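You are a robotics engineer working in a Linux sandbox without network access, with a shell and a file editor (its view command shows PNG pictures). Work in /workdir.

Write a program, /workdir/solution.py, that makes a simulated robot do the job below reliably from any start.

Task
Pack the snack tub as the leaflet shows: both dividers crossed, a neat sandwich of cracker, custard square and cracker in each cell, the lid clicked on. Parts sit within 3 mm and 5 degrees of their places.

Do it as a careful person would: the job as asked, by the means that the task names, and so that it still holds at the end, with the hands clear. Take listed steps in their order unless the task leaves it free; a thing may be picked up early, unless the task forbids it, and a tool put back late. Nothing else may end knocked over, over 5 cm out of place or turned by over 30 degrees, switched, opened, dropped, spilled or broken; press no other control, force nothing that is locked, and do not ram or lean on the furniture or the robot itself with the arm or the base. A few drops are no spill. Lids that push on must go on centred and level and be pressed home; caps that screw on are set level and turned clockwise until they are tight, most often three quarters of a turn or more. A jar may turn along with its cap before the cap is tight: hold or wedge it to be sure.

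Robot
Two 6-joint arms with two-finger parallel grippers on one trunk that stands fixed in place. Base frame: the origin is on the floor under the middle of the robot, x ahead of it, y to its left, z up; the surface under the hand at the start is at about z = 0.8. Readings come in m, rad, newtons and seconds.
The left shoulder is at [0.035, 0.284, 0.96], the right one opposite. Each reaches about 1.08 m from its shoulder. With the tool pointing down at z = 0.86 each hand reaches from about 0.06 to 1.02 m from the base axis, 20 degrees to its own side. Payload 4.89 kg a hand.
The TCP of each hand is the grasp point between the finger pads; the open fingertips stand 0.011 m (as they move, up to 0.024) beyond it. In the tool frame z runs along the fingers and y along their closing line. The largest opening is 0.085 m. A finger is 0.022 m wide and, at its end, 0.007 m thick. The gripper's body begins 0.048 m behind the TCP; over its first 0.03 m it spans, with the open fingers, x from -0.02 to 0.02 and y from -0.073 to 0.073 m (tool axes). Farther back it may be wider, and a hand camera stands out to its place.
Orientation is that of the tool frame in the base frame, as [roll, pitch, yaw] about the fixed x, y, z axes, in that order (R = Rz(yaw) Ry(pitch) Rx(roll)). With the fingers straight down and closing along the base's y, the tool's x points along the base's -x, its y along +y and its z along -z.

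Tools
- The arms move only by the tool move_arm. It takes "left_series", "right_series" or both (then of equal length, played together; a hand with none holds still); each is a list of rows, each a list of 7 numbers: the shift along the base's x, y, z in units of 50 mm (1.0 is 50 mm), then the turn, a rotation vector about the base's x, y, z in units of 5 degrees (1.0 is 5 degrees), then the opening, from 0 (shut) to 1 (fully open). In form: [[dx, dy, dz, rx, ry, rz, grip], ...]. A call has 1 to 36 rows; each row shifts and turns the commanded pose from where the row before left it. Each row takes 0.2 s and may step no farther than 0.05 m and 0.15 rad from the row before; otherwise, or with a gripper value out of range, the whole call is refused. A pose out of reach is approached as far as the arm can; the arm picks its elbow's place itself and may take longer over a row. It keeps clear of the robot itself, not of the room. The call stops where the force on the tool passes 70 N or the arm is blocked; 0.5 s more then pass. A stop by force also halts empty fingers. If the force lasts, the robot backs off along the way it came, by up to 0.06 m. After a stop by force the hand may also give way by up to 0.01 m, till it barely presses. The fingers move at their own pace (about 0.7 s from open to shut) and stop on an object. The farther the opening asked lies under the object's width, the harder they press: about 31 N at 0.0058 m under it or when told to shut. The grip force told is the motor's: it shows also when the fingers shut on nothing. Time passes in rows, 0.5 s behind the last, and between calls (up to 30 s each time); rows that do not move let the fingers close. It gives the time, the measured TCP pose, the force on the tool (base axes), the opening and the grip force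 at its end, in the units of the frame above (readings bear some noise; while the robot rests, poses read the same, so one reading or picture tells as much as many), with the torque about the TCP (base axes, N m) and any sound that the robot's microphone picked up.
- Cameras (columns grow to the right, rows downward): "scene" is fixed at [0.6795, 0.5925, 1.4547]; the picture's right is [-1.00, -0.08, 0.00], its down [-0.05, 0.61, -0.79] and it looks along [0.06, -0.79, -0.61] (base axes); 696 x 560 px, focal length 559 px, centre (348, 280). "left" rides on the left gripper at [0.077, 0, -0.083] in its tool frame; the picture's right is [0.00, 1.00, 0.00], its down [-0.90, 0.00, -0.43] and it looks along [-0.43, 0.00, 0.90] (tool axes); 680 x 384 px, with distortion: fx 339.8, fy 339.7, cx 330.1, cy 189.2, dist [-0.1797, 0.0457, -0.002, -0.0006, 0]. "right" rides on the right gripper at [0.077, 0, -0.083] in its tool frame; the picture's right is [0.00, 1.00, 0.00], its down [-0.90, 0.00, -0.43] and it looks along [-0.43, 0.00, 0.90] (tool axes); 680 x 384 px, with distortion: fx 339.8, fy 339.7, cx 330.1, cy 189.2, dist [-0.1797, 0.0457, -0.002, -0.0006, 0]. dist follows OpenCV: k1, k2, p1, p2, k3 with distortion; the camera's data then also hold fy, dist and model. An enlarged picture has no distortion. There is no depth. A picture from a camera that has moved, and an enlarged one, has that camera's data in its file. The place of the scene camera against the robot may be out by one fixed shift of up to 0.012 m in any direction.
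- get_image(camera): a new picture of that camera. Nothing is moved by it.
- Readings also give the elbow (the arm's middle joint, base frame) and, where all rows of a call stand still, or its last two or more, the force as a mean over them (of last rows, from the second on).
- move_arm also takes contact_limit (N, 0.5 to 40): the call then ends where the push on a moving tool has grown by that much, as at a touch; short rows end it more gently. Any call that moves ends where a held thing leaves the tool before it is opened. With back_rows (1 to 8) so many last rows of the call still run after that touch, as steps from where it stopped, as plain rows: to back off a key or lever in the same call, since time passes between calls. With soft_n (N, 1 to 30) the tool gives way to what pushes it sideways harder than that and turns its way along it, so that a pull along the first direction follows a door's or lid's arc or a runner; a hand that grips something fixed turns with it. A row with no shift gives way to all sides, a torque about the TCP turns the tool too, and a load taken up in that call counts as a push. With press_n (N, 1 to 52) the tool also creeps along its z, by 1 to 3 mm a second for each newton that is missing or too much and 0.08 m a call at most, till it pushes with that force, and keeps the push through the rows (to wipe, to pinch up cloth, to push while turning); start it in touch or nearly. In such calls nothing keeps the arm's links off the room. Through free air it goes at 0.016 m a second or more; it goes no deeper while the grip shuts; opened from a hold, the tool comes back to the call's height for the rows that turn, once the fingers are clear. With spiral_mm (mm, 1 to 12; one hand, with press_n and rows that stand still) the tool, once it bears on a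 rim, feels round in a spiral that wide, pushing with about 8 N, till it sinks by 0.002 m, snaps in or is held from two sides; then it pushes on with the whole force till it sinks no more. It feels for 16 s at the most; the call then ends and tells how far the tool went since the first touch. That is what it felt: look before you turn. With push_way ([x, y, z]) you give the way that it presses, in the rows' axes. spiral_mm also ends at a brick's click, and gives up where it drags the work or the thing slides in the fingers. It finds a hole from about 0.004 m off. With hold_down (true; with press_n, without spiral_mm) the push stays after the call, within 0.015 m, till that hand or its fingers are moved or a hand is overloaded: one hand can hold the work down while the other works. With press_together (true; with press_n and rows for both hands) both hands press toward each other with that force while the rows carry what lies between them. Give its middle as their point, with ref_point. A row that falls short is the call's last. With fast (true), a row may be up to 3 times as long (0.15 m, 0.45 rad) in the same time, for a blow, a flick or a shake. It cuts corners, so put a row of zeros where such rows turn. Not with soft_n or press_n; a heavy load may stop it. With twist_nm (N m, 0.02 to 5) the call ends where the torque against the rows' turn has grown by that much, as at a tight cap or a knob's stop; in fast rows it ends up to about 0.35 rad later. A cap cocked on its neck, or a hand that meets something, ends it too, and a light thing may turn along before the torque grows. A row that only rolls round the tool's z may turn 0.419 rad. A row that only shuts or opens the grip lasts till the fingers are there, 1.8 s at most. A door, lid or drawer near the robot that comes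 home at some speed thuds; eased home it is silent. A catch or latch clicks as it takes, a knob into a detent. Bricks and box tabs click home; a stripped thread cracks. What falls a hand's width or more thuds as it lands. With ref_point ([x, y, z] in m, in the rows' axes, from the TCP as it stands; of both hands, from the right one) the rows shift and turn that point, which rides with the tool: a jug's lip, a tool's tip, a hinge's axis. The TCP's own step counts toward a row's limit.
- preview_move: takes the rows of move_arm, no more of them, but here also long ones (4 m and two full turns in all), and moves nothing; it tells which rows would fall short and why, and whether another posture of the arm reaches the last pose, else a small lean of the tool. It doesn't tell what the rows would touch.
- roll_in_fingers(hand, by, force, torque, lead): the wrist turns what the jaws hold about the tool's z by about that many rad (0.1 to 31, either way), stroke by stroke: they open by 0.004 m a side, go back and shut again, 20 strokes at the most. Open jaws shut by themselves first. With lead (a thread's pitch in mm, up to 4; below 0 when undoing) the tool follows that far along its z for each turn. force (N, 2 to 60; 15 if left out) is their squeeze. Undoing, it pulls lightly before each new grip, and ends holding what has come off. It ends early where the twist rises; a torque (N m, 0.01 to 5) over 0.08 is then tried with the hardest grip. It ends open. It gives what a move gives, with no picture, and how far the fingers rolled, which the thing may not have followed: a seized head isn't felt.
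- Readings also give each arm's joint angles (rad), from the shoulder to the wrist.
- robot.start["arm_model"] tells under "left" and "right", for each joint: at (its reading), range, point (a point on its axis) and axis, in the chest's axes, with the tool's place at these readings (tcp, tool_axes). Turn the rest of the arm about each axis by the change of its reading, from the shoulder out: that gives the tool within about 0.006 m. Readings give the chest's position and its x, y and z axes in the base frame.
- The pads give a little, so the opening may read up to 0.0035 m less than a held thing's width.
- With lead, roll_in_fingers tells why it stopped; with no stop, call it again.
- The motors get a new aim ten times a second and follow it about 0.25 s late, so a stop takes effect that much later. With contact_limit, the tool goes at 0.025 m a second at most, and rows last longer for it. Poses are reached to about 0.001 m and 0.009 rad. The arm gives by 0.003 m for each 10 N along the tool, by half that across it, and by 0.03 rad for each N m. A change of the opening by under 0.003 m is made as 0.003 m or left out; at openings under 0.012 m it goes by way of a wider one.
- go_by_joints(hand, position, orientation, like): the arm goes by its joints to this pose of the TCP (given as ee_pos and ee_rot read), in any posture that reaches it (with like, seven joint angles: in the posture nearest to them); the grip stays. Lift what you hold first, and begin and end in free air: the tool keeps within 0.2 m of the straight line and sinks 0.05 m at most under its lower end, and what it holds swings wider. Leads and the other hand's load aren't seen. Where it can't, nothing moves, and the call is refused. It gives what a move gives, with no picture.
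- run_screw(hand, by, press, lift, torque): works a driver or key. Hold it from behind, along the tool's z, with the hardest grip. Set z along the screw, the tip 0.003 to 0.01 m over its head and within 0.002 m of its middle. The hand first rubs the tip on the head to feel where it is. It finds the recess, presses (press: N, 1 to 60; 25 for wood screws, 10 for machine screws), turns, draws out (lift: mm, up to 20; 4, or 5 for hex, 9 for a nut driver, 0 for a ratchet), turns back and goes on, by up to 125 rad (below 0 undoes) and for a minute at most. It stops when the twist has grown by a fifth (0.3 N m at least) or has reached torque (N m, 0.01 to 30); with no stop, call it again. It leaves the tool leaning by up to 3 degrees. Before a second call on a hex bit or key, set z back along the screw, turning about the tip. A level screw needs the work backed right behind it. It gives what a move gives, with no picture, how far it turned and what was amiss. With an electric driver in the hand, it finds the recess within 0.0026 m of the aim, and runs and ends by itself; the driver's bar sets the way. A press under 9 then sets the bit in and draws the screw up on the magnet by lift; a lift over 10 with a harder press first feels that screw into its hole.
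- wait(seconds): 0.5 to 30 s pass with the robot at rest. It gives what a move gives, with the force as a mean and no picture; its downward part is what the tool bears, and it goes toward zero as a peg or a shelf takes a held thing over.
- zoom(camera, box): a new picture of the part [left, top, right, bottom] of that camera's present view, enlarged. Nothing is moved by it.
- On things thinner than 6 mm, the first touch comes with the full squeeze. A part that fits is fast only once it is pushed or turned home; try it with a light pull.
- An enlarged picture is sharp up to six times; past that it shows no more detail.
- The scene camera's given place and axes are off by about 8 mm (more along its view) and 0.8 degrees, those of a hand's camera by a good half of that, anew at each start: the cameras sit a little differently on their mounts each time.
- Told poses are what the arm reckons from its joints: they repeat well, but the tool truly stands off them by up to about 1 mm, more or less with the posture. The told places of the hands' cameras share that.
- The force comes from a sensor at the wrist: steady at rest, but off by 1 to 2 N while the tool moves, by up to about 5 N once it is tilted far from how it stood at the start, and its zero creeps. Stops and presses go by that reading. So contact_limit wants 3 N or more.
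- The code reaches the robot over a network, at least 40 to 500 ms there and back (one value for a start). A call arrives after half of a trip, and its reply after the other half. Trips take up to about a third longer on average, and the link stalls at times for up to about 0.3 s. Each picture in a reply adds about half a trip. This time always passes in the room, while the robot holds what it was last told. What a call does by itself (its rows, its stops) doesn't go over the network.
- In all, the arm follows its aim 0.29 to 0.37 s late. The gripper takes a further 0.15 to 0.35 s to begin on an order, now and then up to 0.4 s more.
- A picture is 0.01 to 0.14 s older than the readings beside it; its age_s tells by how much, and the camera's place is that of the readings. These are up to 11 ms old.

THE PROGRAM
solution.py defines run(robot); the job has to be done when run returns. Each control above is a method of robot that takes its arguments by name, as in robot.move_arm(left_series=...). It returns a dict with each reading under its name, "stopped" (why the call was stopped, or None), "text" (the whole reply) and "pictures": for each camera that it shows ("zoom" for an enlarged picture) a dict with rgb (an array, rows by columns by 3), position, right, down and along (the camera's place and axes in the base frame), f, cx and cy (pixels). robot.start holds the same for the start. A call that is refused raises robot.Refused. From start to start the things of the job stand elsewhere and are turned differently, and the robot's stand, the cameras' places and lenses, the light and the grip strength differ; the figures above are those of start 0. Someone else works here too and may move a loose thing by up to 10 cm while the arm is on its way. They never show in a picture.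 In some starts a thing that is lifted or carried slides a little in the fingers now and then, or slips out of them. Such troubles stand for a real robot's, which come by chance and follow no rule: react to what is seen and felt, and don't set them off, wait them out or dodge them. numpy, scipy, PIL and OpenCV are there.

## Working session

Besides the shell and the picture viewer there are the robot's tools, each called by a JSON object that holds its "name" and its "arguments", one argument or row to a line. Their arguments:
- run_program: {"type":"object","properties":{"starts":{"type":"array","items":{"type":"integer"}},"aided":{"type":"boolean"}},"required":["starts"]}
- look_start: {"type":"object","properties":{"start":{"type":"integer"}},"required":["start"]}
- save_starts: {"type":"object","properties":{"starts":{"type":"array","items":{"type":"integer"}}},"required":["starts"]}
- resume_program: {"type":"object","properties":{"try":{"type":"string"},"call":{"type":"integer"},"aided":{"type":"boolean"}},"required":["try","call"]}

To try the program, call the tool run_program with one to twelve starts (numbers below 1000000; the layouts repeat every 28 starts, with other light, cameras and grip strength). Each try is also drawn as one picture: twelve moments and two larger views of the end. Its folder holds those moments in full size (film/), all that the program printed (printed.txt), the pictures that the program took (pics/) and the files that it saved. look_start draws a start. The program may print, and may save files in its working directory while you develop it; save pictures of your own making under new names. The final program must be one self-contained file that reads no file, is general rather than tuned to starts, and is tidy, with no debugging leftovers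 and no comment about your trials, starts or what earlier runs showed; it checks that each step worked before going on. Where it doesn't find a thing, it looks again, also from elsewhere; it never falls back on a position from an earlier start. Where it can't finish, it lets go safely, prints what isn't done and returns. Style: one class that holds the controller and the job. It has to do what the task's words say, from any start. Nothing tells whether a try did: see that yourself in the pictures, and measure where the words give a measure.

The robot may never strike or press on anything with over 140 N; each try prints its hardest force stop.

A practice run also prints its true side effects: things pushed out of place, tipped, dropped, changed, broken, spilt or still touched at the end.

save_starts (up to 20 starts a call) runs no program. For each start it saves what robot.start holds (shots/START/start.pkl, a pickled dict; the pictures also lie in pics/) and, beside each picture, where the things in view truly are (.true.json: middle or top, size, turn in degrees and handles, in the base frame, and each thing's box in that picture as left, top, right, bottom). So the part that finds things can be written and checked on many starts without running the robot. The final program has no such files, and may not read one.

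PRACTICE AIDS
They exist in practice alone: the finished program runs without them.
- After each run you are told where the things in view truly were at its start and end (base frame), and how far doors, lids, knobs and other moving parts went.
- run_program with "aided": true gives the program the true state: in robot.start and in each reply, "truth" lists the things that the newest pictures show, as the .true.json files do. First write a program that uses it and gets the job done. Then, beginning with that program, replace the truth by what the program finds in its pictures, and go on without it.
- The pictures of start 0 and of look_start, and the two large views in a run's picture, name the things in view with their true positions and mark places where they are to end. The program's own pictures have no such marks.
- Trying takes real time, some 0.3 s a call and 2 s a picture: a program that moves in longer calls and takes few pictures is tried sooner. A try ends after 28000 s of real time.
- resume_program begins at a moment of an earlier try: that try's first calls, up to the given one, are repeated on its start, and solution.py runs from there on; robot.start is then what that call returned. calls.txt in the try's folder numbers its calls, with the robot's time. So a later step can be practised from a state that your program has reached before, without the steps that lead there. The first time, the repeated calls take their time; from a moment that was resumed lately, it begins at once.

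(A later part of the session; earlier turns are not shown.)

```bash
cd /workdir; ls; wc -l src/*; ls runs | tail -8; cat tools/build.sh
```

```text
pics
runs
shots
solution.py
src
start0
tools
view
   97 src/a_geometry.py
  141 src/b_views.py
  437 src/c_fit.py
  228 src/d_plan.py
  956 src/e_job.py
 1859 total
043_start12
043_start3
043_start5
043_start8
044_start12
044_start3
044_start5
044_start8
#!/bin/bash
# build.sh [final|dev] [experiment.py]
cd /workdir
cat src/[a-e]_*.py > /tmp/sol.py
[ "$1" != final ] && cat tools/devtail.py $2 >> /tmp/sol.py
python3 -c "exec(open('/tmp/sol.py').read())" && cp /tmp/sol.py solution.py && wc -l solution.py
```

```bash
cd /workdir; cat src/a_geometry.py src/b_views.py
```

```text
"""Packs a snack tub: crossed dividers, four cracker sandwiches and the lid."""
from contextlib import suppress
from types import SimpleNamespace

import cv2
import numpy as np
from scipy.optimize import least_squares
from scipy.spatial.transform import Rotation

UP = np.array([0.0, 0.0, 1.0])
FINGERS_DOWN = np.diag([-1.0, 1.0, -1.0])
MAX_OPENING = 0.085
FINGER_DEPTH = 0.0384
TABLE_Z = 0.8
RESOLUTION = np.array([0.001] * 3 + [np.radians(0.5)] * 3)


# ---------------------------------------------------------------- poses

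def pose_of(position, rotation=None):
    pose = np.eye(4)
    pose[:3, 3] = position
    if rotation is not None:
        pose[:3, :3] = rotation
    return pose


def turn(axis, degrees):
    return Rotation.from_euler(axis, degrees, degrees=True).as_matrix()


def flat_pose(x, y, z, yaw):
    return pose_of([x, y, z], turn("z", yaw))


def small_move(twist):
    """The pose made of a shift and a rotation vector."""
    return pose_of(twist[:3], Rotation.from_rotvec(twist[3:]).as_matrix())


def twist_between(start, goal):
    """The shift and the rotation vector, in base axes, that lead from one pose to the other."""
    return np.concatenate([(goal - start)[:3, 3], Rotation.from_matrix(goal[:3, :3] @ start[:3, :3].T).as_rotvec()])


def twisted(pose, twist):
    return pose_of(pose[:3, 3] + twist[:3], small_move(twist)[:3, :3] @ pose[:3, :3])


def shifted(pose, shift):
    moved = pose.copy()
    moved[:3, 3] += shift
    return moved


def apply(pose, points):
    return np.asarray(points) @ pose[:3, :3].T + pose[:3, 3]


def inverse(pose):
    return pose_of(-pose[:3, :3].T @ pose[:3, 3], pose[:3, :3].T)


def yaw_of(pose):
    return np.degrees(np.arctan2(pose[1, 0], pose[0, 0]))


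def tilt_of(pose):
    return np.degrees(np.arccos(np.clip(abs(pose[2, 2]), 0.0, 1.0)))


def wrap(angle, period=360.0):
    return (angle + period / 2) % period - period / 2


def gap(a, b):
    """Distance of two poses in the table's plane."""
    return np.linalg.norm(a[:2, 3] - b[:2, 3])


def tool_rotation(yaw, lean=0.0, roll=0.0):
    """Fingers down; at yaw 0 they close along y and a lean points them ahead."""
    return turn("z", yaw) @ FINGERS_DOWN @ turn("y", -lean) @ turn("x", roll)


def tool_yaw(pose):
    return np.degrees(np.arctan2(-pose[0, 1], pose[1, 1]))


def tip_length(opening):
    """How far the fingertips stand beyond the TCP: they swing on a parallel linkage."""
    return np.sqrt(0.0575 ** 2 - (opening / 2 - 0.0055) ** 2) - 0.033


def box_corners(low, high):
    return np.array([[x, y, z] for x in (low[0], high[0]) for y in (low[1], high[1])
                     for z in (low[2], high[2])])


# ---------------------------------------------------------------- pictures

def make_view(picture, correction=np.eye(4), rise=0.0):
    """A picture with its lens and its camera's pose, corrected for the camera's seat."""
    axes = np.column_stack([picture["right"], picture["down"], picture["along"]])
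    told = pose_of(np.add(picture["position"], rise * UP), Rotation.from_matrix(axes).as_matrix())
    lens = np.array([[picture["f"], 0, picture["cx"]],
                     [0, picture.get("fy", picture["f"]), picture["cy"]], [0, 0, 1.0]])
    rgb = np.asarray(picture["rgb"], np.float32)
    return SimpleNamespace(rgb=rgb, told=told, pose=told @ correction, lens=lens,
                           dist=np.array(picture.get("dist", np.zeros(5)), float),
                           clear=np.ones(rgb.shape[:2], np.float32), cues={}, screens=[],
                           light=float(np.percentile(rgb[::8, ::8, 1], 65)) + 10)


def project(view, points):
    local = apply(inverse(view.pose), points)
    depth = np.maximum(local[..., 2], 1e-3)
    x, y = np.clip(local[..., 0] / depth, -4, 4), np.clip(local[..., 1] / depth, -4, 4)
    k1, k2, p1, p2, k3 = view.dist
    r2 = x * x + y * y
    radial = 1 + r2 * (k1 + r2 * (k2 + r2 * k3))
    u = x * radial + 2 * p1 * x * y + p2 * (r2 + 2 * x * x)
    v = y * radial + p1 * (r2 + 2 * y * y) + 2 * p2 * x * y
    return np.stack([u * view.lens[0, 0] + view.lens[0, 2], v * view.lens[1, 1] + view.lens[1, 2]], -1)


def sample(image, pixels):
    """Bilinear samples at an array of rows of pixels; zero outside the picture."""
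    pixels = np.asarray(pixels, np.float32)
    return cv2.remap(image, pixels[..., 0], pixels[..., 1], cv2.INTER_LINEAR,
                     borderMode=cv2.BORDER_CONSTANT, borderValue=0)


def is_behind(view, points, boxes):
    """Whether any of the boxes (kind and pose) stands between the camera and each point."""
    behind = np.zeros(points.shape[:-1], bool)
    for kind, pose in boxes:
        eye = apply(inverse(pose), view.pose[:3, 3])
        ways = apply(inverse(pose), points) - eye + 1e-12
        low, high = ((side * (kind.size / 2 + 0.0005) - eye) / ways for side in (-1, 1))
        enters, leaves = np.minimum(low, high).max(-1), np.maximum(low, high).min(-1)
        behind |= (enters < leaves) & (enters < 0.99) & (leaves > 0)
    return behind


def plane_grid(low, high, step, z):
    """Points of a level plane: rows run along x, columns along y."""
    x, y = np.meshgrid(np.arange(low[0], high[0], step), np.arange(low[1], high[1], step), indexing="ij")
    return np.stack([x, y, np.full_like(x, z)], -1)


def silhouette_mask(view, corners, margin):
    """The pixels that a convex body covers, grown by a margin in pixels."""
    share = np.linspace(0, 1, 5)[:, None, None, None]
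    points = (corners[:, None] * share + corners[None] * (1 - share)).reshape(-1, 3)
    points = points[apply(inverse(view.pose), points)[:, 2] > 0.01]
    mask = np.zeros(view.clear.shape, np.uint8)
    if len(points) >= 3:
        hull = cv2.convexHull(np.clip(project(view, points), -3000, 3000).round().astype(np.int32))
        cv2.fillConvexPoly(mask, hull, 1)
        if margin > 0:
            cv2.polylines(mask, [hull], True, 1, 2 * int(margin))
    return mask > 0


def finger_boxes(opening):
    """Boxes (low and high corner, tool frame) that hold one finger and its links."""
    face, tip = opening / 2, tip_length(opening)
    return [((-0.011, face, tip - 0.038), (0.011, face + 0.0075, tip)),
            ((-0.008, face, tip - 0.038), (0.008, face + 0.0135, tip - 0.008)),
            ((-0.0195, face, tip - 0.080), (0.0195, face + 0.013, tip - 0.040)),
            ((-0.010, face, tip - 0.085), (0.010, face + 0.032, tip - FINGER_DEPTH))]


def hide_fingers(view, tool, opening, margin):
    for low, high in finger_boxes(opening):
        for side in (1, -1):
            corners = apply(tool, box_corners(low, high) * [1, side, 1])
            view.clear[silhouette_mask(view, corners, margin)] = 0
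    view.clear[:2] = view.clear[-14:] = view.clear[:, :2] = view.clear[:, -2:] = 0


# ---------------------------------------------------------------- camera seat

def track_texture(views, middle):
    """Rays (camera axes) to the same spots of texture in several views, NaN where unseen."""
    step = 0.0007
    grid = plane_grid(middle[:2] - 0.2, middle[:2] + 0.2, step, middle[2])
    flats, masks = [], []
    for view in views:
        pixels = project(view, grid)
        grey = np.log(sample(view.rgb.mean(2), pixels) + 8)
        detail = cv2.GaussianBlur(grey, (0, 0), 1.0) - cv2.GaussianBlur(grey, (0, 0), 7.0)
        flats.append((128 + 120 * np.tanh(detail * 7)).astype(np.uint8))
        masks.append(cv2.erode((sample(view.clear, pixels) > 0.99).astype(np.uint8), np.ones((25, 25))))
    spots = cv2.goodFeaturesToTrack(flats[0], 700, 0.02, 8, mask=masks[0], blockSize=7)
    if spots is None:
        return np.zeros((0, len(views), 3))
    rays = np.full((len(spots), len(views), 3), np.nan)
    options = dict(winSize=(21, 21), maxLevel=3, criteria=(3, 40, 0.005))
    for k, view in enumerate(views):
        there, found, _ = cv2.calcOpticalFlowPyrLK(flats[0], flats[k], spots, None, **options)
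        back, returned, _ = cv2.calcOpticalFlowPyrLK(flats[k], flats[0], there, None, **options)
        good = (found & returned).ravel().astype(bool) & (np.linalg.norm(back - spots, axis=2).ravel() < 0.4)
        good &= sample(masks[k], there).ravel() > 0
        points = grid[0, 0] + np.column_stack([there[:, 0, 1], there[:, 0, 0], np.zeros(len(there))]) * step
        local = apply(inverse(view.pose), points[good])
        rays[good, k] = local / np.linalg.norm(local, axis=1, keepdims=True)
    return rays[np.isfinite(rays[..., 0]).sum(1) >= 4]


def intersect_rays(poses, rays):
    """The point nearest to each bundle of rays, and how far each ray misses it."""
    seen = np.isfinite(rays[..., :1])
    ways = np.einsum("kij,nkj->nki", poses[:, :3, :3], np.nan_to_num(rays))
    across = (np.eye(3) - ways[..., None] * ways[..., None, :]) * seen[..., None]
    origins = poses[:, :3, 3]
    points = np.linalg.solve(across.sum(1), np.einsum("nkij,kj->ni", across, origins)[..., None])[..., 0]
    return points, np.einsum("nkij,nkj->nki", across, points[:, None] - origins)


def solve_seat(views, middle):
    """How the camera sits against its told pose, so that all views agree; None if unsure."""
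    told = np.array([view.told for view in views])
    twist = np.zeros(6)
    for _ in range(2):
        rays = track_texture(views, middle)
        for limit in (0.0015, 0.0007, None):
            if len(rays) < 25:
                return None
            twist = least_squares(lambda t: intersect_rays(told @ small_move(t), rays)[1].ravel() * 1e3,
                                  twist, loss="soft_l1", f_scale=0.2, x_scale=1e-3).x
            points, misses = intersect_rays(told @ small_move(twist), rays)
            if limit:
                rays = rays[np.linalg.norm(misses, axis=2).max(1) < limit]
        for view in views:
            view.pose = view.told @ small_move(twist)
    return SimpleNamespace(seat=small_move(twist), points=points)
```

```bash
cd /workdir; cat src/c_fit.py
```

```text
# ---------------------------------------------------------------- parts and their looks

def part(name, size, top=0.0, count=1, corner=0.0, bevel=(0, 0), hue=(0, 0), spread=(1, 1), cue=(0, 0, 0)):
    """A box with rounded corners and edges (bevel: top, foot). top: how far over the table to look
    for it; hue: log(R/G), log(G/B) against the table's colour; cue: weights of R, G, B that
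    rise from its surroundings into the part."""
    return SimpleNamespace(name=name, size=np.array(size), top=TABLE_Z + top, count=count, corner=corner,
                           bevel=bevel, hue=np.array(hue), spread=np.array(spread), cue=np.array(cue, np.float32),
                           thin=size[1] < 0.01, plate=size[2] < 0.004, period=90.0 if size[0] == size[1] else 180.0)


TUB = part("tub", (0.1966, 0.1466, 0.046), 0.030, 1, 0.009, (0.0008, 0.003),
           (-0.105, -0.25), (0.06, 0.10), (-0.25, -0.75, 1))
LID = part("lid", (0.205, 0.155, 0.012), 0.016, 1, 0.013, (0.004, 0.001),
           (-0.60, 0.17), (0.32, 0.20), (-0.7, 1, -0.3))
CRACKER = part("cracker", (0.0609, 0.0609, 0.0056), 0.0194, 8, 0.005, (0.001, 0.0017),
               (0.09, 0.37), (0.065, 0.16), (0.3, 0.9, -1))
CUSTARD = part("custard square", (0.0569, 0.0569, 0.011), 0.016, 4, 0.004, (0.001, 0.0017),
               (-0.05, 0.27), (0.045, 0.16), (-0.5, 1.2, -0.6))
WHITE = dict(hue=(-0.07, -0.11), spread=(0.05, 0.06), cue=(-0.3, 0.3, 0.6))
LONG = part("long divider", (0.1896, 0.003, 0.030), 0.038, **WHITE)
SHORT = part("short divider", (0.1394, 0.003, 0.030), 0.038, **WHITE)
FALLEN = {kind.name: part("fallen " + kind.name, kind.size[[0, 2, 1]], kind.size[1], **WHITE) for kind in (LONG, SHORT)}
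BOARD = part("board", (0.170, 0.130, 0.008), 0.008, hue=(-0.70, -0.60), spread=(0.40, 0.25))
STAND = part("divider stand", (0.120, 0.100, 0.016), hue=(0.16, 0.23), spread=(0.08, 0.17))


def on_any_ground(kind):
    """The same part, with any step in colour counting as its edge."""
    return SimpleNamespace(**{**vars(kind), "cue": None})


def hues(rgb):
    logs = np.log(np.maximum(rgb, 0) + 3.0)
    return np.stack([logs[..., 0] - logs[..., 1], logs[..., 1] - logs[..., 2]], -1)


def table_colour(views):
    """The commonest beige in the views, with green as 1: it serves as the white point."""
    pixels = np.concatenate([cv2.blur(v.rgb, (5, 5))[::4, ::4][v.clear[::4, ::4] > 0] for v in views])
    found = hues(pixels[(pixels[:, 1] > 80) & (pixels.max(1) < 240)])
    centre = np.array([0.10, 0.18])
    for width in (0.08, 0.06, 0.04, 0.03, 0.03, 0.03):
        weights = np.exp(-0.5 * (((found - centre) / [0.6 * width, width]) ** 2).sum(1)) + 1e-12
        centre = weights @ found / weights.sum()
    return np.array([np.exp(centre[0]), 1.0, np.exp(-centre[1])], np.float32)


def likeness(view, kind):
    """How well each pixel's colour matches the part, from 0 to 1."""
    if kind.name not in view.cues:
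        smooth = cv2.GaussianBlur(view.rgb, (0, 0), 1.0)
        off = (((hues(smooth) - kind.hue) / kind.spread) ** 2).sum(2)
        dark = 0.6 * view.light if kind.thin else 30
        lit = np.clip((smooth.max(2) - dark) / 20, 0, 1)
        view.cues[kind.name] = (lit / (1 + off ** 3)).astype(np.float32)
    return view.cues[kind.name]


def footprint(kind, pose, margin=0.0):
    """The corners of the part's outline on the table."""
    half = kind.size[:2] / 2 + margin
    return apply(pose, [[half[0] * a, half[1] * b, 0] for a, b in ((1, 1), (-1, 1), (-1, -1), (1, -1))])[:, :2]


def distance_to(kind, pose, points):
    """Signed distance of points from a part's box."""
    beyond = abs(apply(inverse(pose), points)) - kind.size / 2
    return np.linalg.norm(np.maximum(beyond, 0), axis=-1) + np.minimum(beyond.max(-1), 0)


def hide_part(view, kind, pose, margin=3):
    view.clear[silhouette_mask(view, apply(pose, box_corners(-kind.size / 2, kind.size / 2)), margin)] = 0


def mosaic(views, images, grid):
    """The images laid onto a plane, near views weighing most, and where any of them shows it."""
    total, weights = 0.0, 0.0
    for view, image in zip(views, images):
        pixels, local = project(view, grid), apply(inverse(view.pose), grid)
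        weight = sample(view.clear, pixels) * (local[..., 2] > 0.02) / (local ** 2).sum(2) ** 3
        weight *= ~is_behind(view, grid, view.screens)
        total, weights = total + sample(image, pixels) * weight, weights + weight
    return (total / (weights + 1e-9)).astype(np.float32), (weights > 0).astype(np.float32)


def propose(views, kind, top, low, high, least):
    """Level poses, with the part's top at that height, where its colour fills its outline."""
    step = 0.0015 if kind.thin else 0.002 if kind.size[0] < 0.1 else 0.004
    middle, radius = np.add(low, high) / 2, np.linalg.norm(np.subtract(high, low)) / 2 + kind.size[0] / 2
    grid = plane_grid(middle - radius, middle + radius, step, top)
    contents = (CRACKER, CUSTARD) if kind is TUB else ()
    alike, seen = mosaic(views, [likeness(view, kind) + sum(0.5 * likeness(view, food) for food in contents)
                                 for view in views], grid)
    bright, _ = mosaic(views, [view.rgb @ kind.cue / view.light for view in views], grid)
    layers = np.dstack([alike, seen, bright])
    size, hub = len(grid), (len(grid) - 1) / 2
    length, width = (2 * np.round((kind.size[:2] / step - 1) / 2) + 1).astype(int)
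    best, best_yaw = np.zeros(seen.shape, np.float32), np.zeros(seen.shape)

    def total(image, rows, columns):
        return cv2.boxFilter(image, -1, (int(columns), int(rows)), normalize=False, borderType=cv2.BORDER_CONSTANT)

    def share(sums):
        return sums[..., 0] / (sums[..., 1] + 0.5)

    for yaw in np.arange(0.0, kind.period, 1.0 if kind.thin else 5.0):
        warp = cv2.getRotationMatrix2D((hub, hub), -yaw, 1.0)
        turned = cv2.warpAffine(layers, warp, (size, size))
        if kind.thin:
            # The top edge is a bright ridge whose white stops at both ends.
            line = cv2.blur(turned[..., 2], (1, 5))
            ridge = np.clip((line - np.maximum(np.roll(line, 3, 1), np.roll(line, -3, 1))) / 0.05, 0, 1)
            body = total(np.dstack([ridge * turned[..., 0], turned[..., 1]]), length, 1)
            stub, end = total(turned[..., 0] + 0.6 * (1 - turned[..., 1]), 7, 1) / 7, length // 2
            stops = [np.roll(stub, way * (end - 5), 0) - np.roll(stub, way * (end + 6), 0) for way in (1, -1)]
            score = share(body) * (0.75 + 0.75 * np.minimum(*stops))
            cover = body[..., 1] / length
        else:
            body = total(turned, length, width)
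            ring = total(turned, length + 8, width + 8) - body
            score = share(body) - share(ring)
            cover = np.minimum(body[..., 1] / (length * width), ring[..., 1] / (8 * (length + width + 8)))
        score = score * np.clip((cover - 0.4) / 0.35, 0, 1) * (0.7 + 0.3 * cover)
        score = cv2.warpAffine(score.astype(np.float32), warp, (size, size), flags=cv2.WARP_INVERSE_MAP)
        best_yaw[score > best] = yaw
        best = np.maximum(best, score)
    best *= ((grid[..., :2] >= low) & (grid[..., :2] <= high)).all(2)
    found = []
    while best.max() > least and len(found) < kind.count + 3:
        i, j = np.unravel_index(best.argmax(), best.shape)
        pose = flat_pose(*grid[i, j, :2], max(top - kind.size[2] / 2, TABLE_Z + kind.size[2] / 2), best_yaw[i, j])
        found.append((float(best[i, j]), pose))
        best[(abs(apply(inverse(pose), grid)[..., :2]) < np.maximum(0.8 * kind.size[:2], 0.02)).all(2)] = 0
    return found


# ---------------------------------------------------------------- fitting outlines

def outline(view, kind, pose):
    """Points on the part's contour as the camera sees it: place, direction, outward normal, side."""
    eye = apply(inverse(pose), view.pose[:3, 3])
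    rows = []
    for side, (axis, sign) in enumerate(((0, 1), (0, -1), (1, 1), (1, -1))):
        other = 1 - axis
        span = max(kind.size[other] / 2 - kind.corner - 0.002, 0.0)
        faces_eye = bool(sign * eye[axis] > kind.size[axis] / 2)
        if kind.thin and faces_eye and axis == 0:
            continue
        faces_eye &= not kind.thin
        half = kind.size / 2 - kind.bevel[faces_eye]
        level = np.sign(eye[2]) * (-1 if faces_eye else 1)
        count = int(np.clip(2 * span / 0.003, 1, 40))
        for offset in np.linspace(-span, span, count) if count > 1 else [0.0]:
            point, way, out = np.zeros(3), np.zeros(3), np.zeros(3)
            point[axis], point[other], point[2] = sign * half[axis], offset, level * half[2]
            way[other], out[axis], out[2] = 1, sign, level
            rows.append((*point, *way, *out, side, faces_eye, kind.bevel[faces_eye]))
    rows = np.array(rows)
    points, ways, outs = apply(pose, rows[:, :3]), rows[:, 3:6] @ pose[:3, :3].T, rows[:, 6:9] @ pose[:3, :3].T
    normals = np.cross(points - view.pose[:3, 3], ways)
    normals *= (np.sign((normals * outs).sum(1)) / np.linalg.norm(normals, axis=1))[:, None]
    return SimpleNamespace(points=points + rows[:, 11:] * normals, ways=ways, normals=normals,
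                           side=rows[:, 9].astype(int), foot=rows[:, 10] > 0)


def edge_profiles(view, kind, edges, offsets):
    """For each contour point, how steeply the part's cue falls at each outward offset."""
    width = 0.001 if kind.corner else 0.0008
    spots = edges.points[:, None] + offsets[None, :, None] * edges.normals[:, None]
    pixels = [project(view, spots + slide * edges.ways[:, None]) for slide in (-width, 0, width)]
    colours = np.mean([sample(view.rgb, p) for p in pixels], 0)
    clear = np.min([sample(view.clear, p) for p in pixels], 0) > 0.99
    clear &= ~is_behind(view, spots, view.screens)
    step = offsets[1] - offsets[0]
    pixel = step / np.median(np.linalg.norm(np.diff(pixels[1], axis=1), axis=2)).clip(1e-3)
    sigma = max(1.1 * pixel / step, 0.8)
    colours = cv2.GaussianBlur(colours, (2 * int(3 * sigma) + 1, 1), sigma, borderType=cv2.BORDER_REPLICATE)
    steps = -np.gradient(colours, axis=1) * sigma * 2.5 / view.light
    fall = np.linalg.norm(steps, axis=2) / 2 if kind.cue is None else steps @ kind.cue
    clear = cv2.erode(clear.astype(np.uint8), np.ones((1, 2 * int(2 * sigma) + 1))) > 0
    return fall * clear, clear, pixel


def search_pose(views, kind, pose, shift, swing):
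    """Slides and turns the outline over the pictures to where most of it lies on edges."""
    shift = np.array([shift, shift, 0.0] if np.isscalar(shift) else shift)
    step = max(shift.max() / 12, 0.0005)
    lever = np.linalg.norm(kind.size[:2]) / 2
    extent = 1.5 * shift.max() + np.radians(swing) * lever + 0.003
    offsets = np.arange(-extent, extent, step / 2)
    slides = [np.arange(-reach, reach + 1e-9, step) for reach in shift]
    turns = np.radians(np.linspace(-swing, swing, 2 * int(np.radians(swing) * lever / step / 1.5) + 1)) if swing else [0]
    trials = np.stack(np.meshgrid(*slides, turns, indexing="ij"), -1).reshape(-1, 4)
    score = np.zeros(len(trials))
    for view in views:
        edges = outline(view, kind, pose)
        fall, clear, _ = edge_profiles(view, kind, edges, offsets)
        fall = np.tanh(np.maximum(fall, 0) / 0.12) + 0.15 * ~clear
        sides = np.bincount(edges.side)[edges.side]
        swung = (np.cross(pose[:3, 2], edges.points - pose[:3, 3]) * edges.normals).sum(1)
        rates = np.column_stack([edges.normals @ pose[:3, :3], swung])
        for row, rate, weight in zip(fall, rates, np.sqrt(sides.max() / sides)):
            score += weight * np.interp(trials @ rate, offsets, row)
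    best = trials[score.argmax()]
    return pose @ flat_pose(*best[:3], np.degrees(best[3]))


def find_edges(view, kind, pose, window, growth=0.0):
    """The contour points with the offset and the trust of the edge found near each."""
    edges = outline(view, kind, pose)
    edges.points += growth * edges.normals
    offsets = np.arange(-window - 0.003, window + 0.003, 0.0002)
    fall, clear, pixel = edge_profiles(view, kind, edges, offsets)
    window = max(window, 1.5 * pixel)
    index = (fall * np.exp(-0.5 * (offsets / window) ** 2))[:, 1:-1].argmax(1) + 1
    rows = np.arange(len(fall))
    for _ in range(4):
        index = np.clip(index + np.sign(fall[rows, index + 1] - fall[rows, index - 1]).astype(int)
                        * (fall[rows, index] < np.maximum(fall[rows, index + 1], fall[rows, index - 1])),
                        1, len(offsets) - 2)
    before, peak, after = fall[rows, index - 1], fall[rows, index], fall[rows, index + 1]
    edges.offset = offsets[index] + 0.0001 * (before - after) / np.minimum(before - 2 * peak + after, -1e-9)
    edges.visible = clear[:, abs(offsets) < 0.0008].all(1)
    found = edges.visible & (peak > 0.02) & (peak >= np.maximum(before, after)) & (before * after > 0)
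    edges.offset[~found] = 0
    edges.found, edges.pixel, edges.strength = found, pixel, np.tanh(peak / 0.12)
    edges.trust = found * np.clip(peak / 0.08, 0, 1) * np.where(edges.foot, 0.5, 1.0) / max(0.4 * pixel, 0.0002)
    return edges


def freedom(x=1e-6, y=1e-6, z=1e-6, roll=1e-6, pitch=1e-6, yaw=1e-6):
    """How far a pose may be expected to be off along and about the part's own axes."""
    return np.array([x, y, z, roll, pitch, yaw])


LEVEL = freedom(0.02, 0.02, yaw=0.3)
FREE = freedom(0.02, 0.02, 0.01, 0.2, 0.2, 0.3)


def fit_pose(views, kind, pose, spread, shift=0.0, swing=0.0):
    """Fits the part's outline to the pictures. spread is its freedom; shift and swing widen the
    search. The outline may also grow or shrink a little, since light and blur shift all edges alike."""
    prior, growth, spread = pose, 0.0, np.append(spread, 0.0003)
    if np.any(shift):
        pose = search_pose(views, kind, pose, shift, swing)
    loose = spread[3:5].max() > 0.05 or spread[2] > 0.003
    for window in ((0.003, 0.002) if loose else ()) + (0.0015, 0.001, 0.0007):
        found = [find_edges(view, kind, pose, window, growth) for view in views]
        points, normals, offsets, trust = (np.concatenate([getattr(e, key) for e in found])
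                                           for key in ("points", "normals", "offset", "trust"))
        pixel = np.concatenate([np.full(len(e.points), e.pixel) for e in found])
        local, facing = apply(inverse(pose), points), normals @ pose[:3, :3]
        rates = np.column_stack([facing, np.cross(local, facing), np.ones(len(local))])
        drift = inverse(prior) @ pose
        drift = np.concatenate([drift[:3, 3], Rotation.from_matrix(drift[:3, :3]).as_rotvec(), [growth]])
        twist = np.zeros(7)
        for scale in (2.0, 1.0, 0.6, 0.4):
            miss = (offsets - rates @ twist) / np.maximum(scale * window, 0.6 * pixel)
            weights = 0.25 * trust ** 2 / (1 + miss ** 2) ** 2
            normal = rates.T @ (rates * weights[:, None]) + np.diag(spread ** -2.0)
            twist = np.linalg.solve(normal, rates.T @ (weights * offsets) - drift / spread ** 2)
        pose, growth = pose @ small_move(twist[:6]), growth + twist[6]
    miss = offsets - rates @ twist
    visible, hit, strength = (np.concatenate([getattr(e, key) for e in found]) for key in ("visible", "found", "strength"))
    agree = hit & (abs(miss) < np.maximum(0.0007, pixel))
    support, strength = np.array([agree.sum(), strength[agree].sum()]) / max(visible.sum(), 1)
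    return SimpleNamespace(pose=pose, seen=visible.mean(), support=support, strength=strength,
                           merit=strength - 100 * abs(growth))


def fit_loose(views, kind, pose, shift=0.0, swing=0.0):
    """Fits a part that may lie aslant; one that is nearly level is taken to be level."""
    fit = fit_pose(views, kind, pose, FREE, shift, swing)
    sag = np.sin(np.radians(tilt_of(fit.pose))) * kind.size[0] / 2
    if sag > 0.0042:
        return fit
    level = fit_pose(views, kind, flat_pose(*fit.pose[:3, 3], yaw_of(fit.pose)), freedom(0.02, 0.02, 0.01, yaw=0.3))
    return level if sag < 0.0019 or level.support > fit.support - 0.03 else fit


def in_sight(view, kind, pose):
    """The share of the part's top that the view shows."""
    spots = apply(pose, plane_grid(-kind.size / 2, kind.size / 2 + 1e-6, kind.size[0] / 6, kind.size[2] / 2))
    return float(np.mean(sample(view.clear, project(view, spots)) * (apply(inverse(view.pose), spots)[..., 2] > 0.02)))


def in_stand(views, pose):
    """Whether the stand's wood shows on either side of a divider."""
    grid = apply(pose, plane_grid((-0.045, -0.02), (0.045, 0.02), 0.002, -0.005))
    return mosaic(views, [likeness(view, STAND) for view in views], grid)[0].mean() > 0.2


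def detect(views, kind, low, high, last=None):
    """Poses of the parts of this kind that the views show in that area, the surest first.
    last: a pose where one was before."""
    proposals = propose(views, kind, kind.top, low, high, 0.1 if kind is TUB else 0.4)
    if kind is LID:
        proposals += propose(views, kind, TABLE_Z + 0.052, low, high, 0.4)
    if kind.thin:
        # A plate that fits the other divider's length better is that one.
        for better, rival in propose(views, SHORT if kind is LONG else LONG, kind.top, low, high, 0.4):
            proposals = [(score, pose) for score, pose in proposals if score > better or distance_to(kind, pose, rival[:3, 3]) > 0.005]
    found = []
    for score, pose in [(0.3, last)] * (last is not None) + proposals:
        showing = [view for view in views if in_sight(view, kind, pose) > 0.4] or views
        if kind.thin:
            fit = fit_pose(showing, kind, pose, LEVEL, 0.012, 2)
            sure = fit.support > 0.3 and in_stand(showing, fit.pose)
        elif kind is TUB:
            plainest = max(views, key=lambda view: in_sight(view, kind, pose) - gap(view.pose, pose))
            rough = max((fit_pose([plainest], kind, pose @ flat_pose(0, 0, 0, yaw), LEVEL, 0.04, 8) for yaw in (0, 90)),
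                        key=lambda fit: fit.support * fit.seen ** 0.5)
            fit = fit_pose(showing, kind, rough.pose, LEVEL, 0.005, 2)
            sure = score + max(fit.support, rough.support - 0.05) > 1.0
        else:
            rough = fit_pose(showing, kind, pose, FREE, 0.008, 6).pose if kind is LID else pose
            fit = fit_loose(showing, kind, rough, 0.004 * (kind is not LID), 5)
            sure = fit.support > 0.45 and (kind is LID or score + fit.strength > 1.0)
        if sure and fit.seen > 0.25:
            found.append((fit.support + score, fit.pose))
    poses = []
    for _, pose in sorted(found, key=lambda item: -item[0]):
        if all(gap(pose, other) > 0.03 for other in poses):
            poses.append(pose)
    return poses


def colour_evidence(view, kind, grid, solids, others):
    """For points in space, how far the view speaks for (+) or against (-) the part being there.
    Other parts that look like it explain their own colour, and solids may hide it."""
    alike = cv2.dilate(likeness(view, kind), np.ones((7, 7) if kind.thin else (1, 1)))
    for other, pose in others:
        explained = silhouette_mask(view, apply(pose, box_corners(-other.size / 2, other.size / 2)), 3)
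        alike[explained] = np.minimum(alike[explained], 0.5)
    points = grid.reshape(len(grid), -1, 3)
    evidence = sample(cv2.GaussianBlur((alike - 0.4) * view.clear, (0, 0), 3), project(view, points))
    return np.where(is_behind(view, points, solids), np.maximum(evidence, 0), evidence).reshape(grid.shape[:-1])


def surface(kind):
    """Points spread over a part's six faces, with the outward area that each stands for."""
    counts = np.clip(np.round(kind.size / 0.009), 1, 10).astype(int)
    points, areas = [], []
    for axis in range(3):
        for side in (1, -1):
            ticks = [[side / 2] if k == axis else (np.arange(count) + 0.5) / count - 0.5 for k, count in enumerate(counts)]
            face = np.stack(np.meshgrid(*ticks), -1).reshape(-1, 3) * kind.size
            points += list(face)
            areas += [side * np.eye(3)[axis] * kind.size.prod() / kind.size[axis] / len(face)] * len(face)
    return np.array(points), np.array(areas)


def swarm(views, kind, spot, solids, others):
    """Likely poses, at any slant, of a part near a spot: a swarm climbs toward those whose
    silhouettes best cover its colour."""
    step, reach = (0.0025, 0.11) if kind.size[0] < 0.1 else (0.004, 0.19)
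    low = np.array([spot[0] - reach, spot[1] - reach, TABLE_Z - 0.01])
    shape = np.array([2 * reach, 2 * reach, 0.04 + 0.4 * reach]) // step
    grid = low + step * np.moveaxis(np.indices(shape.astype(int)), 0, -1)
    evidence = np.stack([colour_evidence(view, kind, grid, solids, others) for view in views], -1)
    sunk = np.any([distance_to(other, at, grid) < -0.002 for other, at in solids], 0)
    evidence[sunk] = evidence[:, :, -1] = -0.4
    seeds = np.maximum(evidence.mean(-1), 0).ravel() ** 3
    if not seeds.any():
        return []
    points, areas = surface(kind)
    eyes = np.array([view.pose[:3, 3] for view in views])

    def merit(positions, rotations):
        axes = rotations.as_matrix().transpose(0, 2, 1)
        cells = np.clip(np.round((positions[:, None] + points @ axes - low) / step), 0, shape - 1).astype(int)
        sights = eyes - positions[:, None]
        sights /= np.linalg.norm(sights, axis=2, keepdims=True) ** 3
        return (evidence[tuple(cells.T)].swapaxes(0, 1) * np.maximum(areas @ axes @ sights.transpose(0, 2, 1), 0)).sum((1, 2))

    random = np.random.default_rng(0)
    positions = grid.reshape(-1, 3)[random.choice(len(seeds), 4000, p=seeds / seeds.sum())]
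    rotations = Rotation.from_euler("zxz", random.random((4000, 3)) ** [1, 2, 1] * [360, 90, 360], degrees=True)
    best = np.argsort(-merit(positions, rotations))[:60]
    for spread in np.geomspace(0.007, 0.0007, 24):
        parents = np.repeat(best, 20)
        jumps = random.normal(0, spread, (len(parents), 6)) * (np.arange(len(parents)) % 20 > 0)[:, None]
        positions = positions[parents] + jumps[:, :3]
        rotations = Rotation.from_rotvec(jumps[:, 3:] * 2 / kind.size[0]) * rotations[parents]
        merits = merit(positions, rotations)
        best = merits.reshape(-1, 20).argmax(1) + np.arange(0, len(parents), 20)
        best = best[np.argsort(-merits[best])][:max(len(best) - 3, 8)]
    return [pose_of(position, axes if axes[2, 2] > 0 else axes @ turn("x", 180))
            for position, axes in zip(positions[best], rotations[best].as_matrix())]


def search_fallen(views, kind, spot, solids, others):
    """The best outline fit of a part that lies aslant near a spot; None if nothing shows.
    Of a divider that is still on edge, only the upper edge is white."""
    poses = swarm(views, kind, spot, solids, others)
    if kind.plate:
        edge = part("edge", kind.size[[0, 2, 2]], **WHITE)
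        for pose in swarm(views, edge, spot, solids, others)[:3]:
            pose = pose_of(pose[:3, 3], turn("ZY", [yaw_of(pose), -np.degrees(np.arcsin(pose[2, 0]))]))
            pose = fit_pose(views, edge, pose, freedom(0.02, 0.01, 0.01, pitch=0.1, yaw=0.1), (0.02, 0.003, 0.003)).pose
            poses += [pose @ pose_of([0, 0, 0], turn("x", roll)) @ pose_of([0, (edge.size[1] - kind.size[1]) / 2, 0])
                      for roll in (60, 75, 90, 105, 120)]
        kind = on_any_ground(kind)
        poses += [search_pose(views, kind, fit_pose(views, kind, pose, FREE).pose, (0.04, 0, 0), 0) for pose in poses]
    fits = [fit_loose(views, kind, fit_pose(views, kind, pose, FREE).pose) for pose in poses]
    fits = [fit for fit in fits if fit.seen > 0.2 and all(distance_to(*other, fit.pose[:3, 3]) > 0.001 for other in others)]
    return max(fits, key=lambda fit: fit.strength, default=None)


def slot_side(views, kind, pose):
    """To which side (1 or -1, along its y) the slot of a fallen divider opens."""
    across, contrasts = np.arange(-0.012, 0.0121, 0.0005), {1: 0.0, -1: 0.0}
    for view in views:
        face = np.sign(apply(inverse(pose), view.pose[:3, 3])[2]) * kind.size[2] / 2
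        for side in contrasts:
            spots = apply(pose, [[[x, side * y, face] for x in across] for y in np.arange(0.004, 0.012, 0.001)])
            strip = sample(view.rgb, project(view, spots)) / view.light
            if sample(view.clear, project(view, spots)).all():
                contrasts[side] += np.linalg.norm(np.median(strip - np.median(strip, 1, keepdims=True), 0), axis=1)[12:-12].max()
    return max(contrasts, key=contrasts.get)


def end_offset(view, kind, pose):
    """How far along its x a divider, seen end-on over the blue tub, lies from the pose."""
    way = np.sign(apply(inverse(pose), view.pose[:3, 3])[0])
    offsets = np.arange(-0.020, 0.014, 0.0002)
    spots = [[[way * (kind.size[0] / 2 + offset), aside, -kind.size[2] / 2] for offset in offsets]
             for aside in (-0.007, 0.007, -0.001, 0.0, 0.001)]
    cue = sample(view.rgb, project(view, apply(pose, spots))) @ [0.5, 0.5, -0.8]
    contrast = cue[2:].max(0) - cue[:2].mean(0)
    body = np.median(contrast[:30])
    if body < 0.06 * view.light:
        return 0.0
    return way * offsets[np.cumsum(np.clip(contrast / body, 0, 1) - 0.5).argmax()]
```

```bash
cd /workdir; cat src/d_plan.py
```

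```text
# ---------------------------------------------------------------- reach

PACKER, HELPER = "right", "left"
ARM_BASE = {"right": np.array([0.06, -0.42, 0.96]), "left": np.array([0.06, 0.42, 0.96])}
LONGEST_SPAN = 0.808
WIDEST_YAW = 128.0
CAMERA = pose_of([0.077, 0.0, -0.083], turn("y", -25.486) @ turn("z", 90))


def span(hand, positions, rotation):
    """How far upper arm and forearm must span for the tool to stand at each position."""
    along = rotation[:, 2]
    wrist = np.asarray(positions) - 0.242 * along - ARM_BASE[hand]
    aside = np.arcsin(0.134 / np.hypot(wrist[..., 0], wrist[..., 1])) * (1 if hand == "right" else -1)
    heading = np.arctan2(wrist[..., 1], wrist[..., 0]) - aside
    ahead = np.stack([np.cos(heading), np.sin(heading), 0 * heading], -1)
    link = np.cross(along, np.cross(UP, ahead))
    wrist = wrist - 0.1 * link / np.linalg.norm(link, axis=-1, keepdims=True)
    return np.hypot((wrist * ahead).sum(-1), wrist[..., 2])


def reaches(hand, tool):
    return abs(tool_yaw(tool)) < WIDEST_YAW and span(hand, tool[:3, 3], tool[:3, :3]) <= LONGEST_SPAN


def hands_by_distance(pose):
    return sorted(ARM_BASE, key=lambda hand: np.linalg.norm(pose[:3, 3] - ARM_BASE[hand]) + 0.1 * (hand == HELPER))


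def drawn_in(hand, tool):
    """The pose, moved toward the arm's base as far as it is out of reach."""
    inward = (ARM_BASE[hand] - tool[:3, 3]) * [1, 1, 0]
    while (excess := span(hand, tool[:3, 3], tool[:3, :3]) - LONGEST_SPAN - 0.002) > 0:
        tool = shifted(tool, inward / np.linalg.norm(inward) * (excess + 0.0002))
    return tool


def viewpoint(target, yaw, lean, distance, roll=0.0):
    """The tool pose whose camera looks at the target from that distance."""
    camera = pose_of(target, tool_rotation(yaw, lean, roll) @ CAMERA[:3, :3])
    return camera @ pose_of([0, 0, -distance]) @ inverse(CAMERA)


# ---------------------------------------------------------------- places and grasps

RIM_Z = TABLE_Z + TUB.size[2]
TUB_FLOOR, TUB_WALL, RIB_HEIGHT = 0.0036, 0.003, 0.022
LEANS = (0.0, 5.0, 10.0, 15.0, 20.0)
ROUGH_LEANS = (30.0, -10.0, -20.0, -30.0, -40.0, -50.0, -60.0)
HANDLE = np.array([0.071, 0.014, 0.016])
RACK = part("rack", (0.340, 0.135, 0.014))
SLAT_PLACES = (-0.135, -0.045, 0.045, 0.135)
TABLE = part("table", (4.0, 4.0, 0.1)), pose_of([0, 0, TABLE_Z - 0.05])
HAND_BOXES = [((-0.020, 0, -0.078), (0.020, 0.073, -0.048)), ((-0.045, 0, -0.250), (0.045, 0.060, -0.078)),
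              ((0.030, 0, -0.120), (0.100, 0.025, -0.068))]
WALLS = [(part("wall", (TUB.size[axis], TUB_WALL, TUB.size[2])),
          flat_pose(0, 0, 0, 90 * axis) @ pose_of([0, side * (TUB.size[1 - axis] - TUB_WALL) / 2, 0]))
         for axis in (0, 1) for side in (1, -1)]
WALLS += [(part("floor", (*TUB.size[:2], TUB_FLOOR)), pose_of([0, 0, (TUB_FLOOR - TUB.size[2]) / 2]))]
PIECES = {TUB.name: WALLS,
          RACK.name: [(part("slat", (0.038, *RACK.size[1:])), pose_of([x, 0, 0])) for x in SLAT_PLACES],
          STAND.name: [(part("rails", (STAND.size[0], 0.020, STAND.size[2])), pose_of([0, y, 0])) for y in (0.028, -0.028)]
          + [(part("foot", (*STAND.size[:2], 0.008)), pose_of([0, 0, -0.004]))]}


def place_in_tub(kind, x, y, over_floor, yaw):
    """A part's place in the tub's frame. The fingers close along the place's y."""
    return flat_pose(x, y, TUB_FLOOR + over_floor + (kind.size[2] - TUB.size[2]) / 2, yaw)


CELLS = [(x, y) for y in (0.036, -0.036) for x in (-0.0485, 0.0485)]
LAYERS = [(CRACKER, 0.0), (CUSTARD, CRACKER.size[2]), (CRACKER, CRACKER.size[2] + CUSTARD.size[2])]
STEPS = [(LONG, place_in_tub(LONG, 0, 0, 0, 0)), (SHORT, place_in_tub(SHORT, 0, 0, 0, 90))]
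STEPS += [(kind, place_in_tub(kind, x, y, height, 90)) for kind, height in LAYERS for x, y in CELLS]
STEPS += [(LID, place_in_tub(LID, 0, 0, 0.034, 0))]


def is_at(kind, pose, goal, share=1.0):
    """Whether a part sits at its goal, within that share of the tolerance."""
    off = inverse(goal) @ pose
    return gap(pose, goal) < 0.0025 * share and abs(wrap(yaw_of(off), kind.period)) < 4 * share \
        and -0.0045 < off[2, 3] < (0.0045 if kind.thin else 0.0025) and tilt_of(off) < (2 if kind.thin else 8)


def grasp(tips, yaw, lean, width, ready, squeezes, release, cost=0.0):
    """tool: the tool's pose in the part's frame; then the openings before, in and after the grip."""
    tool = pose_of(tips, tool_rotation(yaw, lean)) @ pose_of([0, 0, -tip_length(width)])
    return SimpleNamespace(tool=tool, width=width, ready=ready, squeezes=squeezes, release=release,
                           cost=cost + abs(lean) / 10)


def grasps(kind, rough=False):
    """The ways to hold a part; its symmetric turns come on top. Rough ones only serve to move it aside."""
    half = kind.size / 2
    for lean in LEANS + ROUGH_LEANS * rough:
        corner = 0.011 * np.sin(np.radians(abs(lean)))
        if kind is LID:
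            yield grasp([0, 0, corner + 0.002 + half[2]], 90, lean, HANDLE[0], MAX_OPENING, (0.0,), 0.080)
        elif kind.thin:
            # Held off its middle, so that the camera sees the near end and the fingers miss the crossing.
            yield grasp([-0.030 if kind is LONG else -0.020, 0, 0.001], 0, lean, kind.size[1], 0.022, (0.0,), 0.016)
        elif kind is TUB:
            for yaw, wall in ((0, half[1] - TUB_WALL / 2), (90, half[0] - TUB_WALL / 2)):
                for side in (1, -1):
                    for along in (0.0, 0.035, -0.035):
                        tips = turn("z", yaw) @ [along, side * wall, half[2] - 0.016]
                        yield grasp(tips, yaw, lean, TUB_WALL, 0.022, (0.0,), 0.018, 20 * abs(along) + yaw / 300)
        else:
            width = kind.size[1]
            squeezes = np.arange(width - 0.0015, 0.051, -0.0005) if kind is CUSTARD else (width - 0.0034,)
            heights = [(0.002 + corner, 0.0)] if kind is CUSTARD else [(0.0003 + corner / 2, 0.0), (0.0008 + corner, 0.6)]
            for height, dear in heights + [(half[2] - corner, 1.0), (2 * half[2] - 0.0035, 3.0)] * rough:
                for along in (0.0,) + ((0.015, 0.03, 0.045, half[0] - 0.011) if kind.plate else (0.01, -0.01, 0.02, -0.02)) * rough:
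                    for room, cost in ((0.0085, 0.0), (0.0045, 0.5)):
                        yield grasp([along, 0, height - half[2]], 0, lean, width, width + room, squeezes,
                                    width + 0.003, cost + dear + 6 * abs(along) / kind.size[0])


def turns_of(pose, period):
    return [pose @ flat_pose(0, 0, 0, angle) for angle in np.arange(0, 360, period)]


def underside(kind, pose):
    return apply(pose, box_corners(-kind.size / 2, kind.size / 2))[:, 2].min()


def top_of(kind, pose):
    return 2 * pose[2, 3] - underside(kind, pose) + HANDLE[2] * (kind is LID)


def over_rim(kind, pose):
    """The part's pose just clear of the tub's rim."""
    return shifted(pose, UP * max(RIM_Z + 0.005 - underside(kind, pose), 0.0))


def way_in(kind, start, goal, tub):
    """Shifts from the goal to the waypoints by which food comes to its cell, square over a long wall."""
    (x, y), (goal_x, goal_y) = (apply(inverse(tub), pose[:3, 3])[:2] for pose in (start, goal))
    if kind.period > 90.0 or flat_gap(kind, goal, TUB, tub) > 0 or flat_gap(kind, start, TUB, tub) < 0:
        return []
    side = np.sign(y if abs(y) > 0.04 else apply(inverse(tub), ARM_BASE[PACKER])[1]) * (TUB.size[1] / 2 + 0.05)
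    spots = [(x, side)] * bool(y / side < 1) + [(goal_x, side)]
    return [tub[:3, :2] @ [a - goal_x, b - goal_y] for a, b in spots]


def next_offset(misses):
    """The likeliest sideways offset of a groove, given the offsets at which it was missed."""
    offsets = np.linspace(-0.004, 0.004, 81)
    belief = np.exp(-0.5 * (offsets / 0.0013) ** 2)
    for miss in misses:
        belief *= 1 - 0.9 * np.exp(-0.5 * ((offsets - miss) / 0.0007) ** 4)
    return offsets[belief.argmax()]


def box_gap(frame, boxes, solids):
    """The least gap between boxes (low and high corner) in a frame and any of the solids; below zero where they overlap."""
    if not solids:
        return np.inf
    poses = np.array([inverse(frame) @ pose for _, pose in solids])
    theirs = poses[:, :3, :3].swapaxes(1, 2)
    ours = np.broadcast_to(np.eye(3), theirs.shape)
    axes = np.concatenate([ours, theirs, np.cross(ours[:, :, None], theirs[:, None]).reshape(-1, 9, 3)], 1) + 1e-12
    axes = (axes / np.linalg.norm(axes, axis=2, keepdims=True)).swapaxes(1, 2)
    reach = abs(boxes[:, 1] - boxes[:, 0]) @ abs(axes) + np.array([[kind.size] for kind, _ in solids]) @ abs(theirs @ axes)
    return (abs((boxes.mean(1) - poses[:, None, :3, 3]) @ axes) - reach / 2).max(2).min()


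def clearance(tool, opening, solids):
    boxes = np.array(finger_boxes(opening) + HAND_BOXES)
    return box_gap(tool, np.concatenate([boxes, boxes * [1, -1, 1]]), solids)


def standing_beside(kind, pose, solids):
    """The solids that rise above what the part lies on."""
    return [(other, at) for other, at in solids if top_of(other, at) > pose[2, 3] - kind.size[2] / 2 + 0.003]


def way_out(kind, pose, solids):
    """A short, free shift and turn of a fallen divider that makes room for the fingers beside it."""
    beside, body = standing_beside(kind, pose, solids), np.array([[-kind.size / 2, kind.size / 2]])
    tight = min(box_gap(pose, body, beside), 0.003) - 0.001
    holds = [grasp([along, 0, -0.001], 0, 0, kind.size[1], kind.size[1] + 0.0085, (), 0)
             for along in np.linspace(-1, 1, 5) * (kind.size[0] / 2 - 0.011)]
    level = flat_pose(*pose[:3, 3], yaw_of(pose))
    twists = [np.array([*apply(level, spot)[:2] - level[:2, 3], 0, 0, 0, np.radians(swing)])
              for spot in plane_grid((-0.08, -0.06), (0.081, 0.061), 0.01, 0.0).reshape(-1, 3)
              for swing in (0, 20, -20) if np.linalg.norm(spot) > 0.005]

    def merit(twist):
        if any(box_gap(twisted(pose, share * twist), body, beside) < tight for share in np.linspace(1, 0.125, 8)):
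            return -np.inf
        room = max(clearance(twisted(level, twist) @ hold.tool, hold.ready, beside) for hold in holds)
        return min(room, 0.004) - 0.05 * np.linalg.norm(twist * [1, 1, 0, 0, 0, 0.05])

    best = max(twists, key=merit)
    if not np.isfinite(merit(best)):
        raise LookupError(f"the {kind.name} is wedged in")
    return best


def rim_points(kind, pose, margin=0.0):
    """Points all round a part's outline, at the height of its middle."""
    corners = footprint(kind, pose, margin)
    points = np.linspace(corners, np.roll(corners, 1, 0), 12).reshape(-1, 2)
    return np.column_stack([points, np.full(len(points), pose[2, 3])])


def flat_gap(kind, pose, other_kind, other):
    """The gap between two parts as seen from above; below zero where they overlap."""
    a, b = flat_pose(*pose[:2, 3], 0, yaw_of(pose)), flat_pose(*other[:2, 3], 0, yaw_of(other))
    return min(distance_to(other_kind, b, rim_points(kind, a)).min(), distance_to(kind, a, rim_points(other_kind, b)).min())


def packing_effort(hand, tub, shifts):
    """For the tub moved by each shift, how much the tool must lean to get to all its places."""
    needs = []
    for kind, place in STEPS[:6] + STEPS[-1:]:
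        need = np.full(len(shifts), np.inf)
        for goal in turns_of(over_rim(kind, tub @ place), 180):
            for hold in grasps(kind):
                tool = goal @ hold.tool
                if abs(tool_yaw(tool)) < WIDEST_YAW - 8:
                    within = span(hand, tool[:3, 3] + shifts, tool[:3, :3]) < LONGEST_SPAN - 0.006
                    need[within] = np.minimum(need[within], hold.cost)
        needs.append(need)
    return np.max(needs, 0) + np.mean(needs, 0)
```

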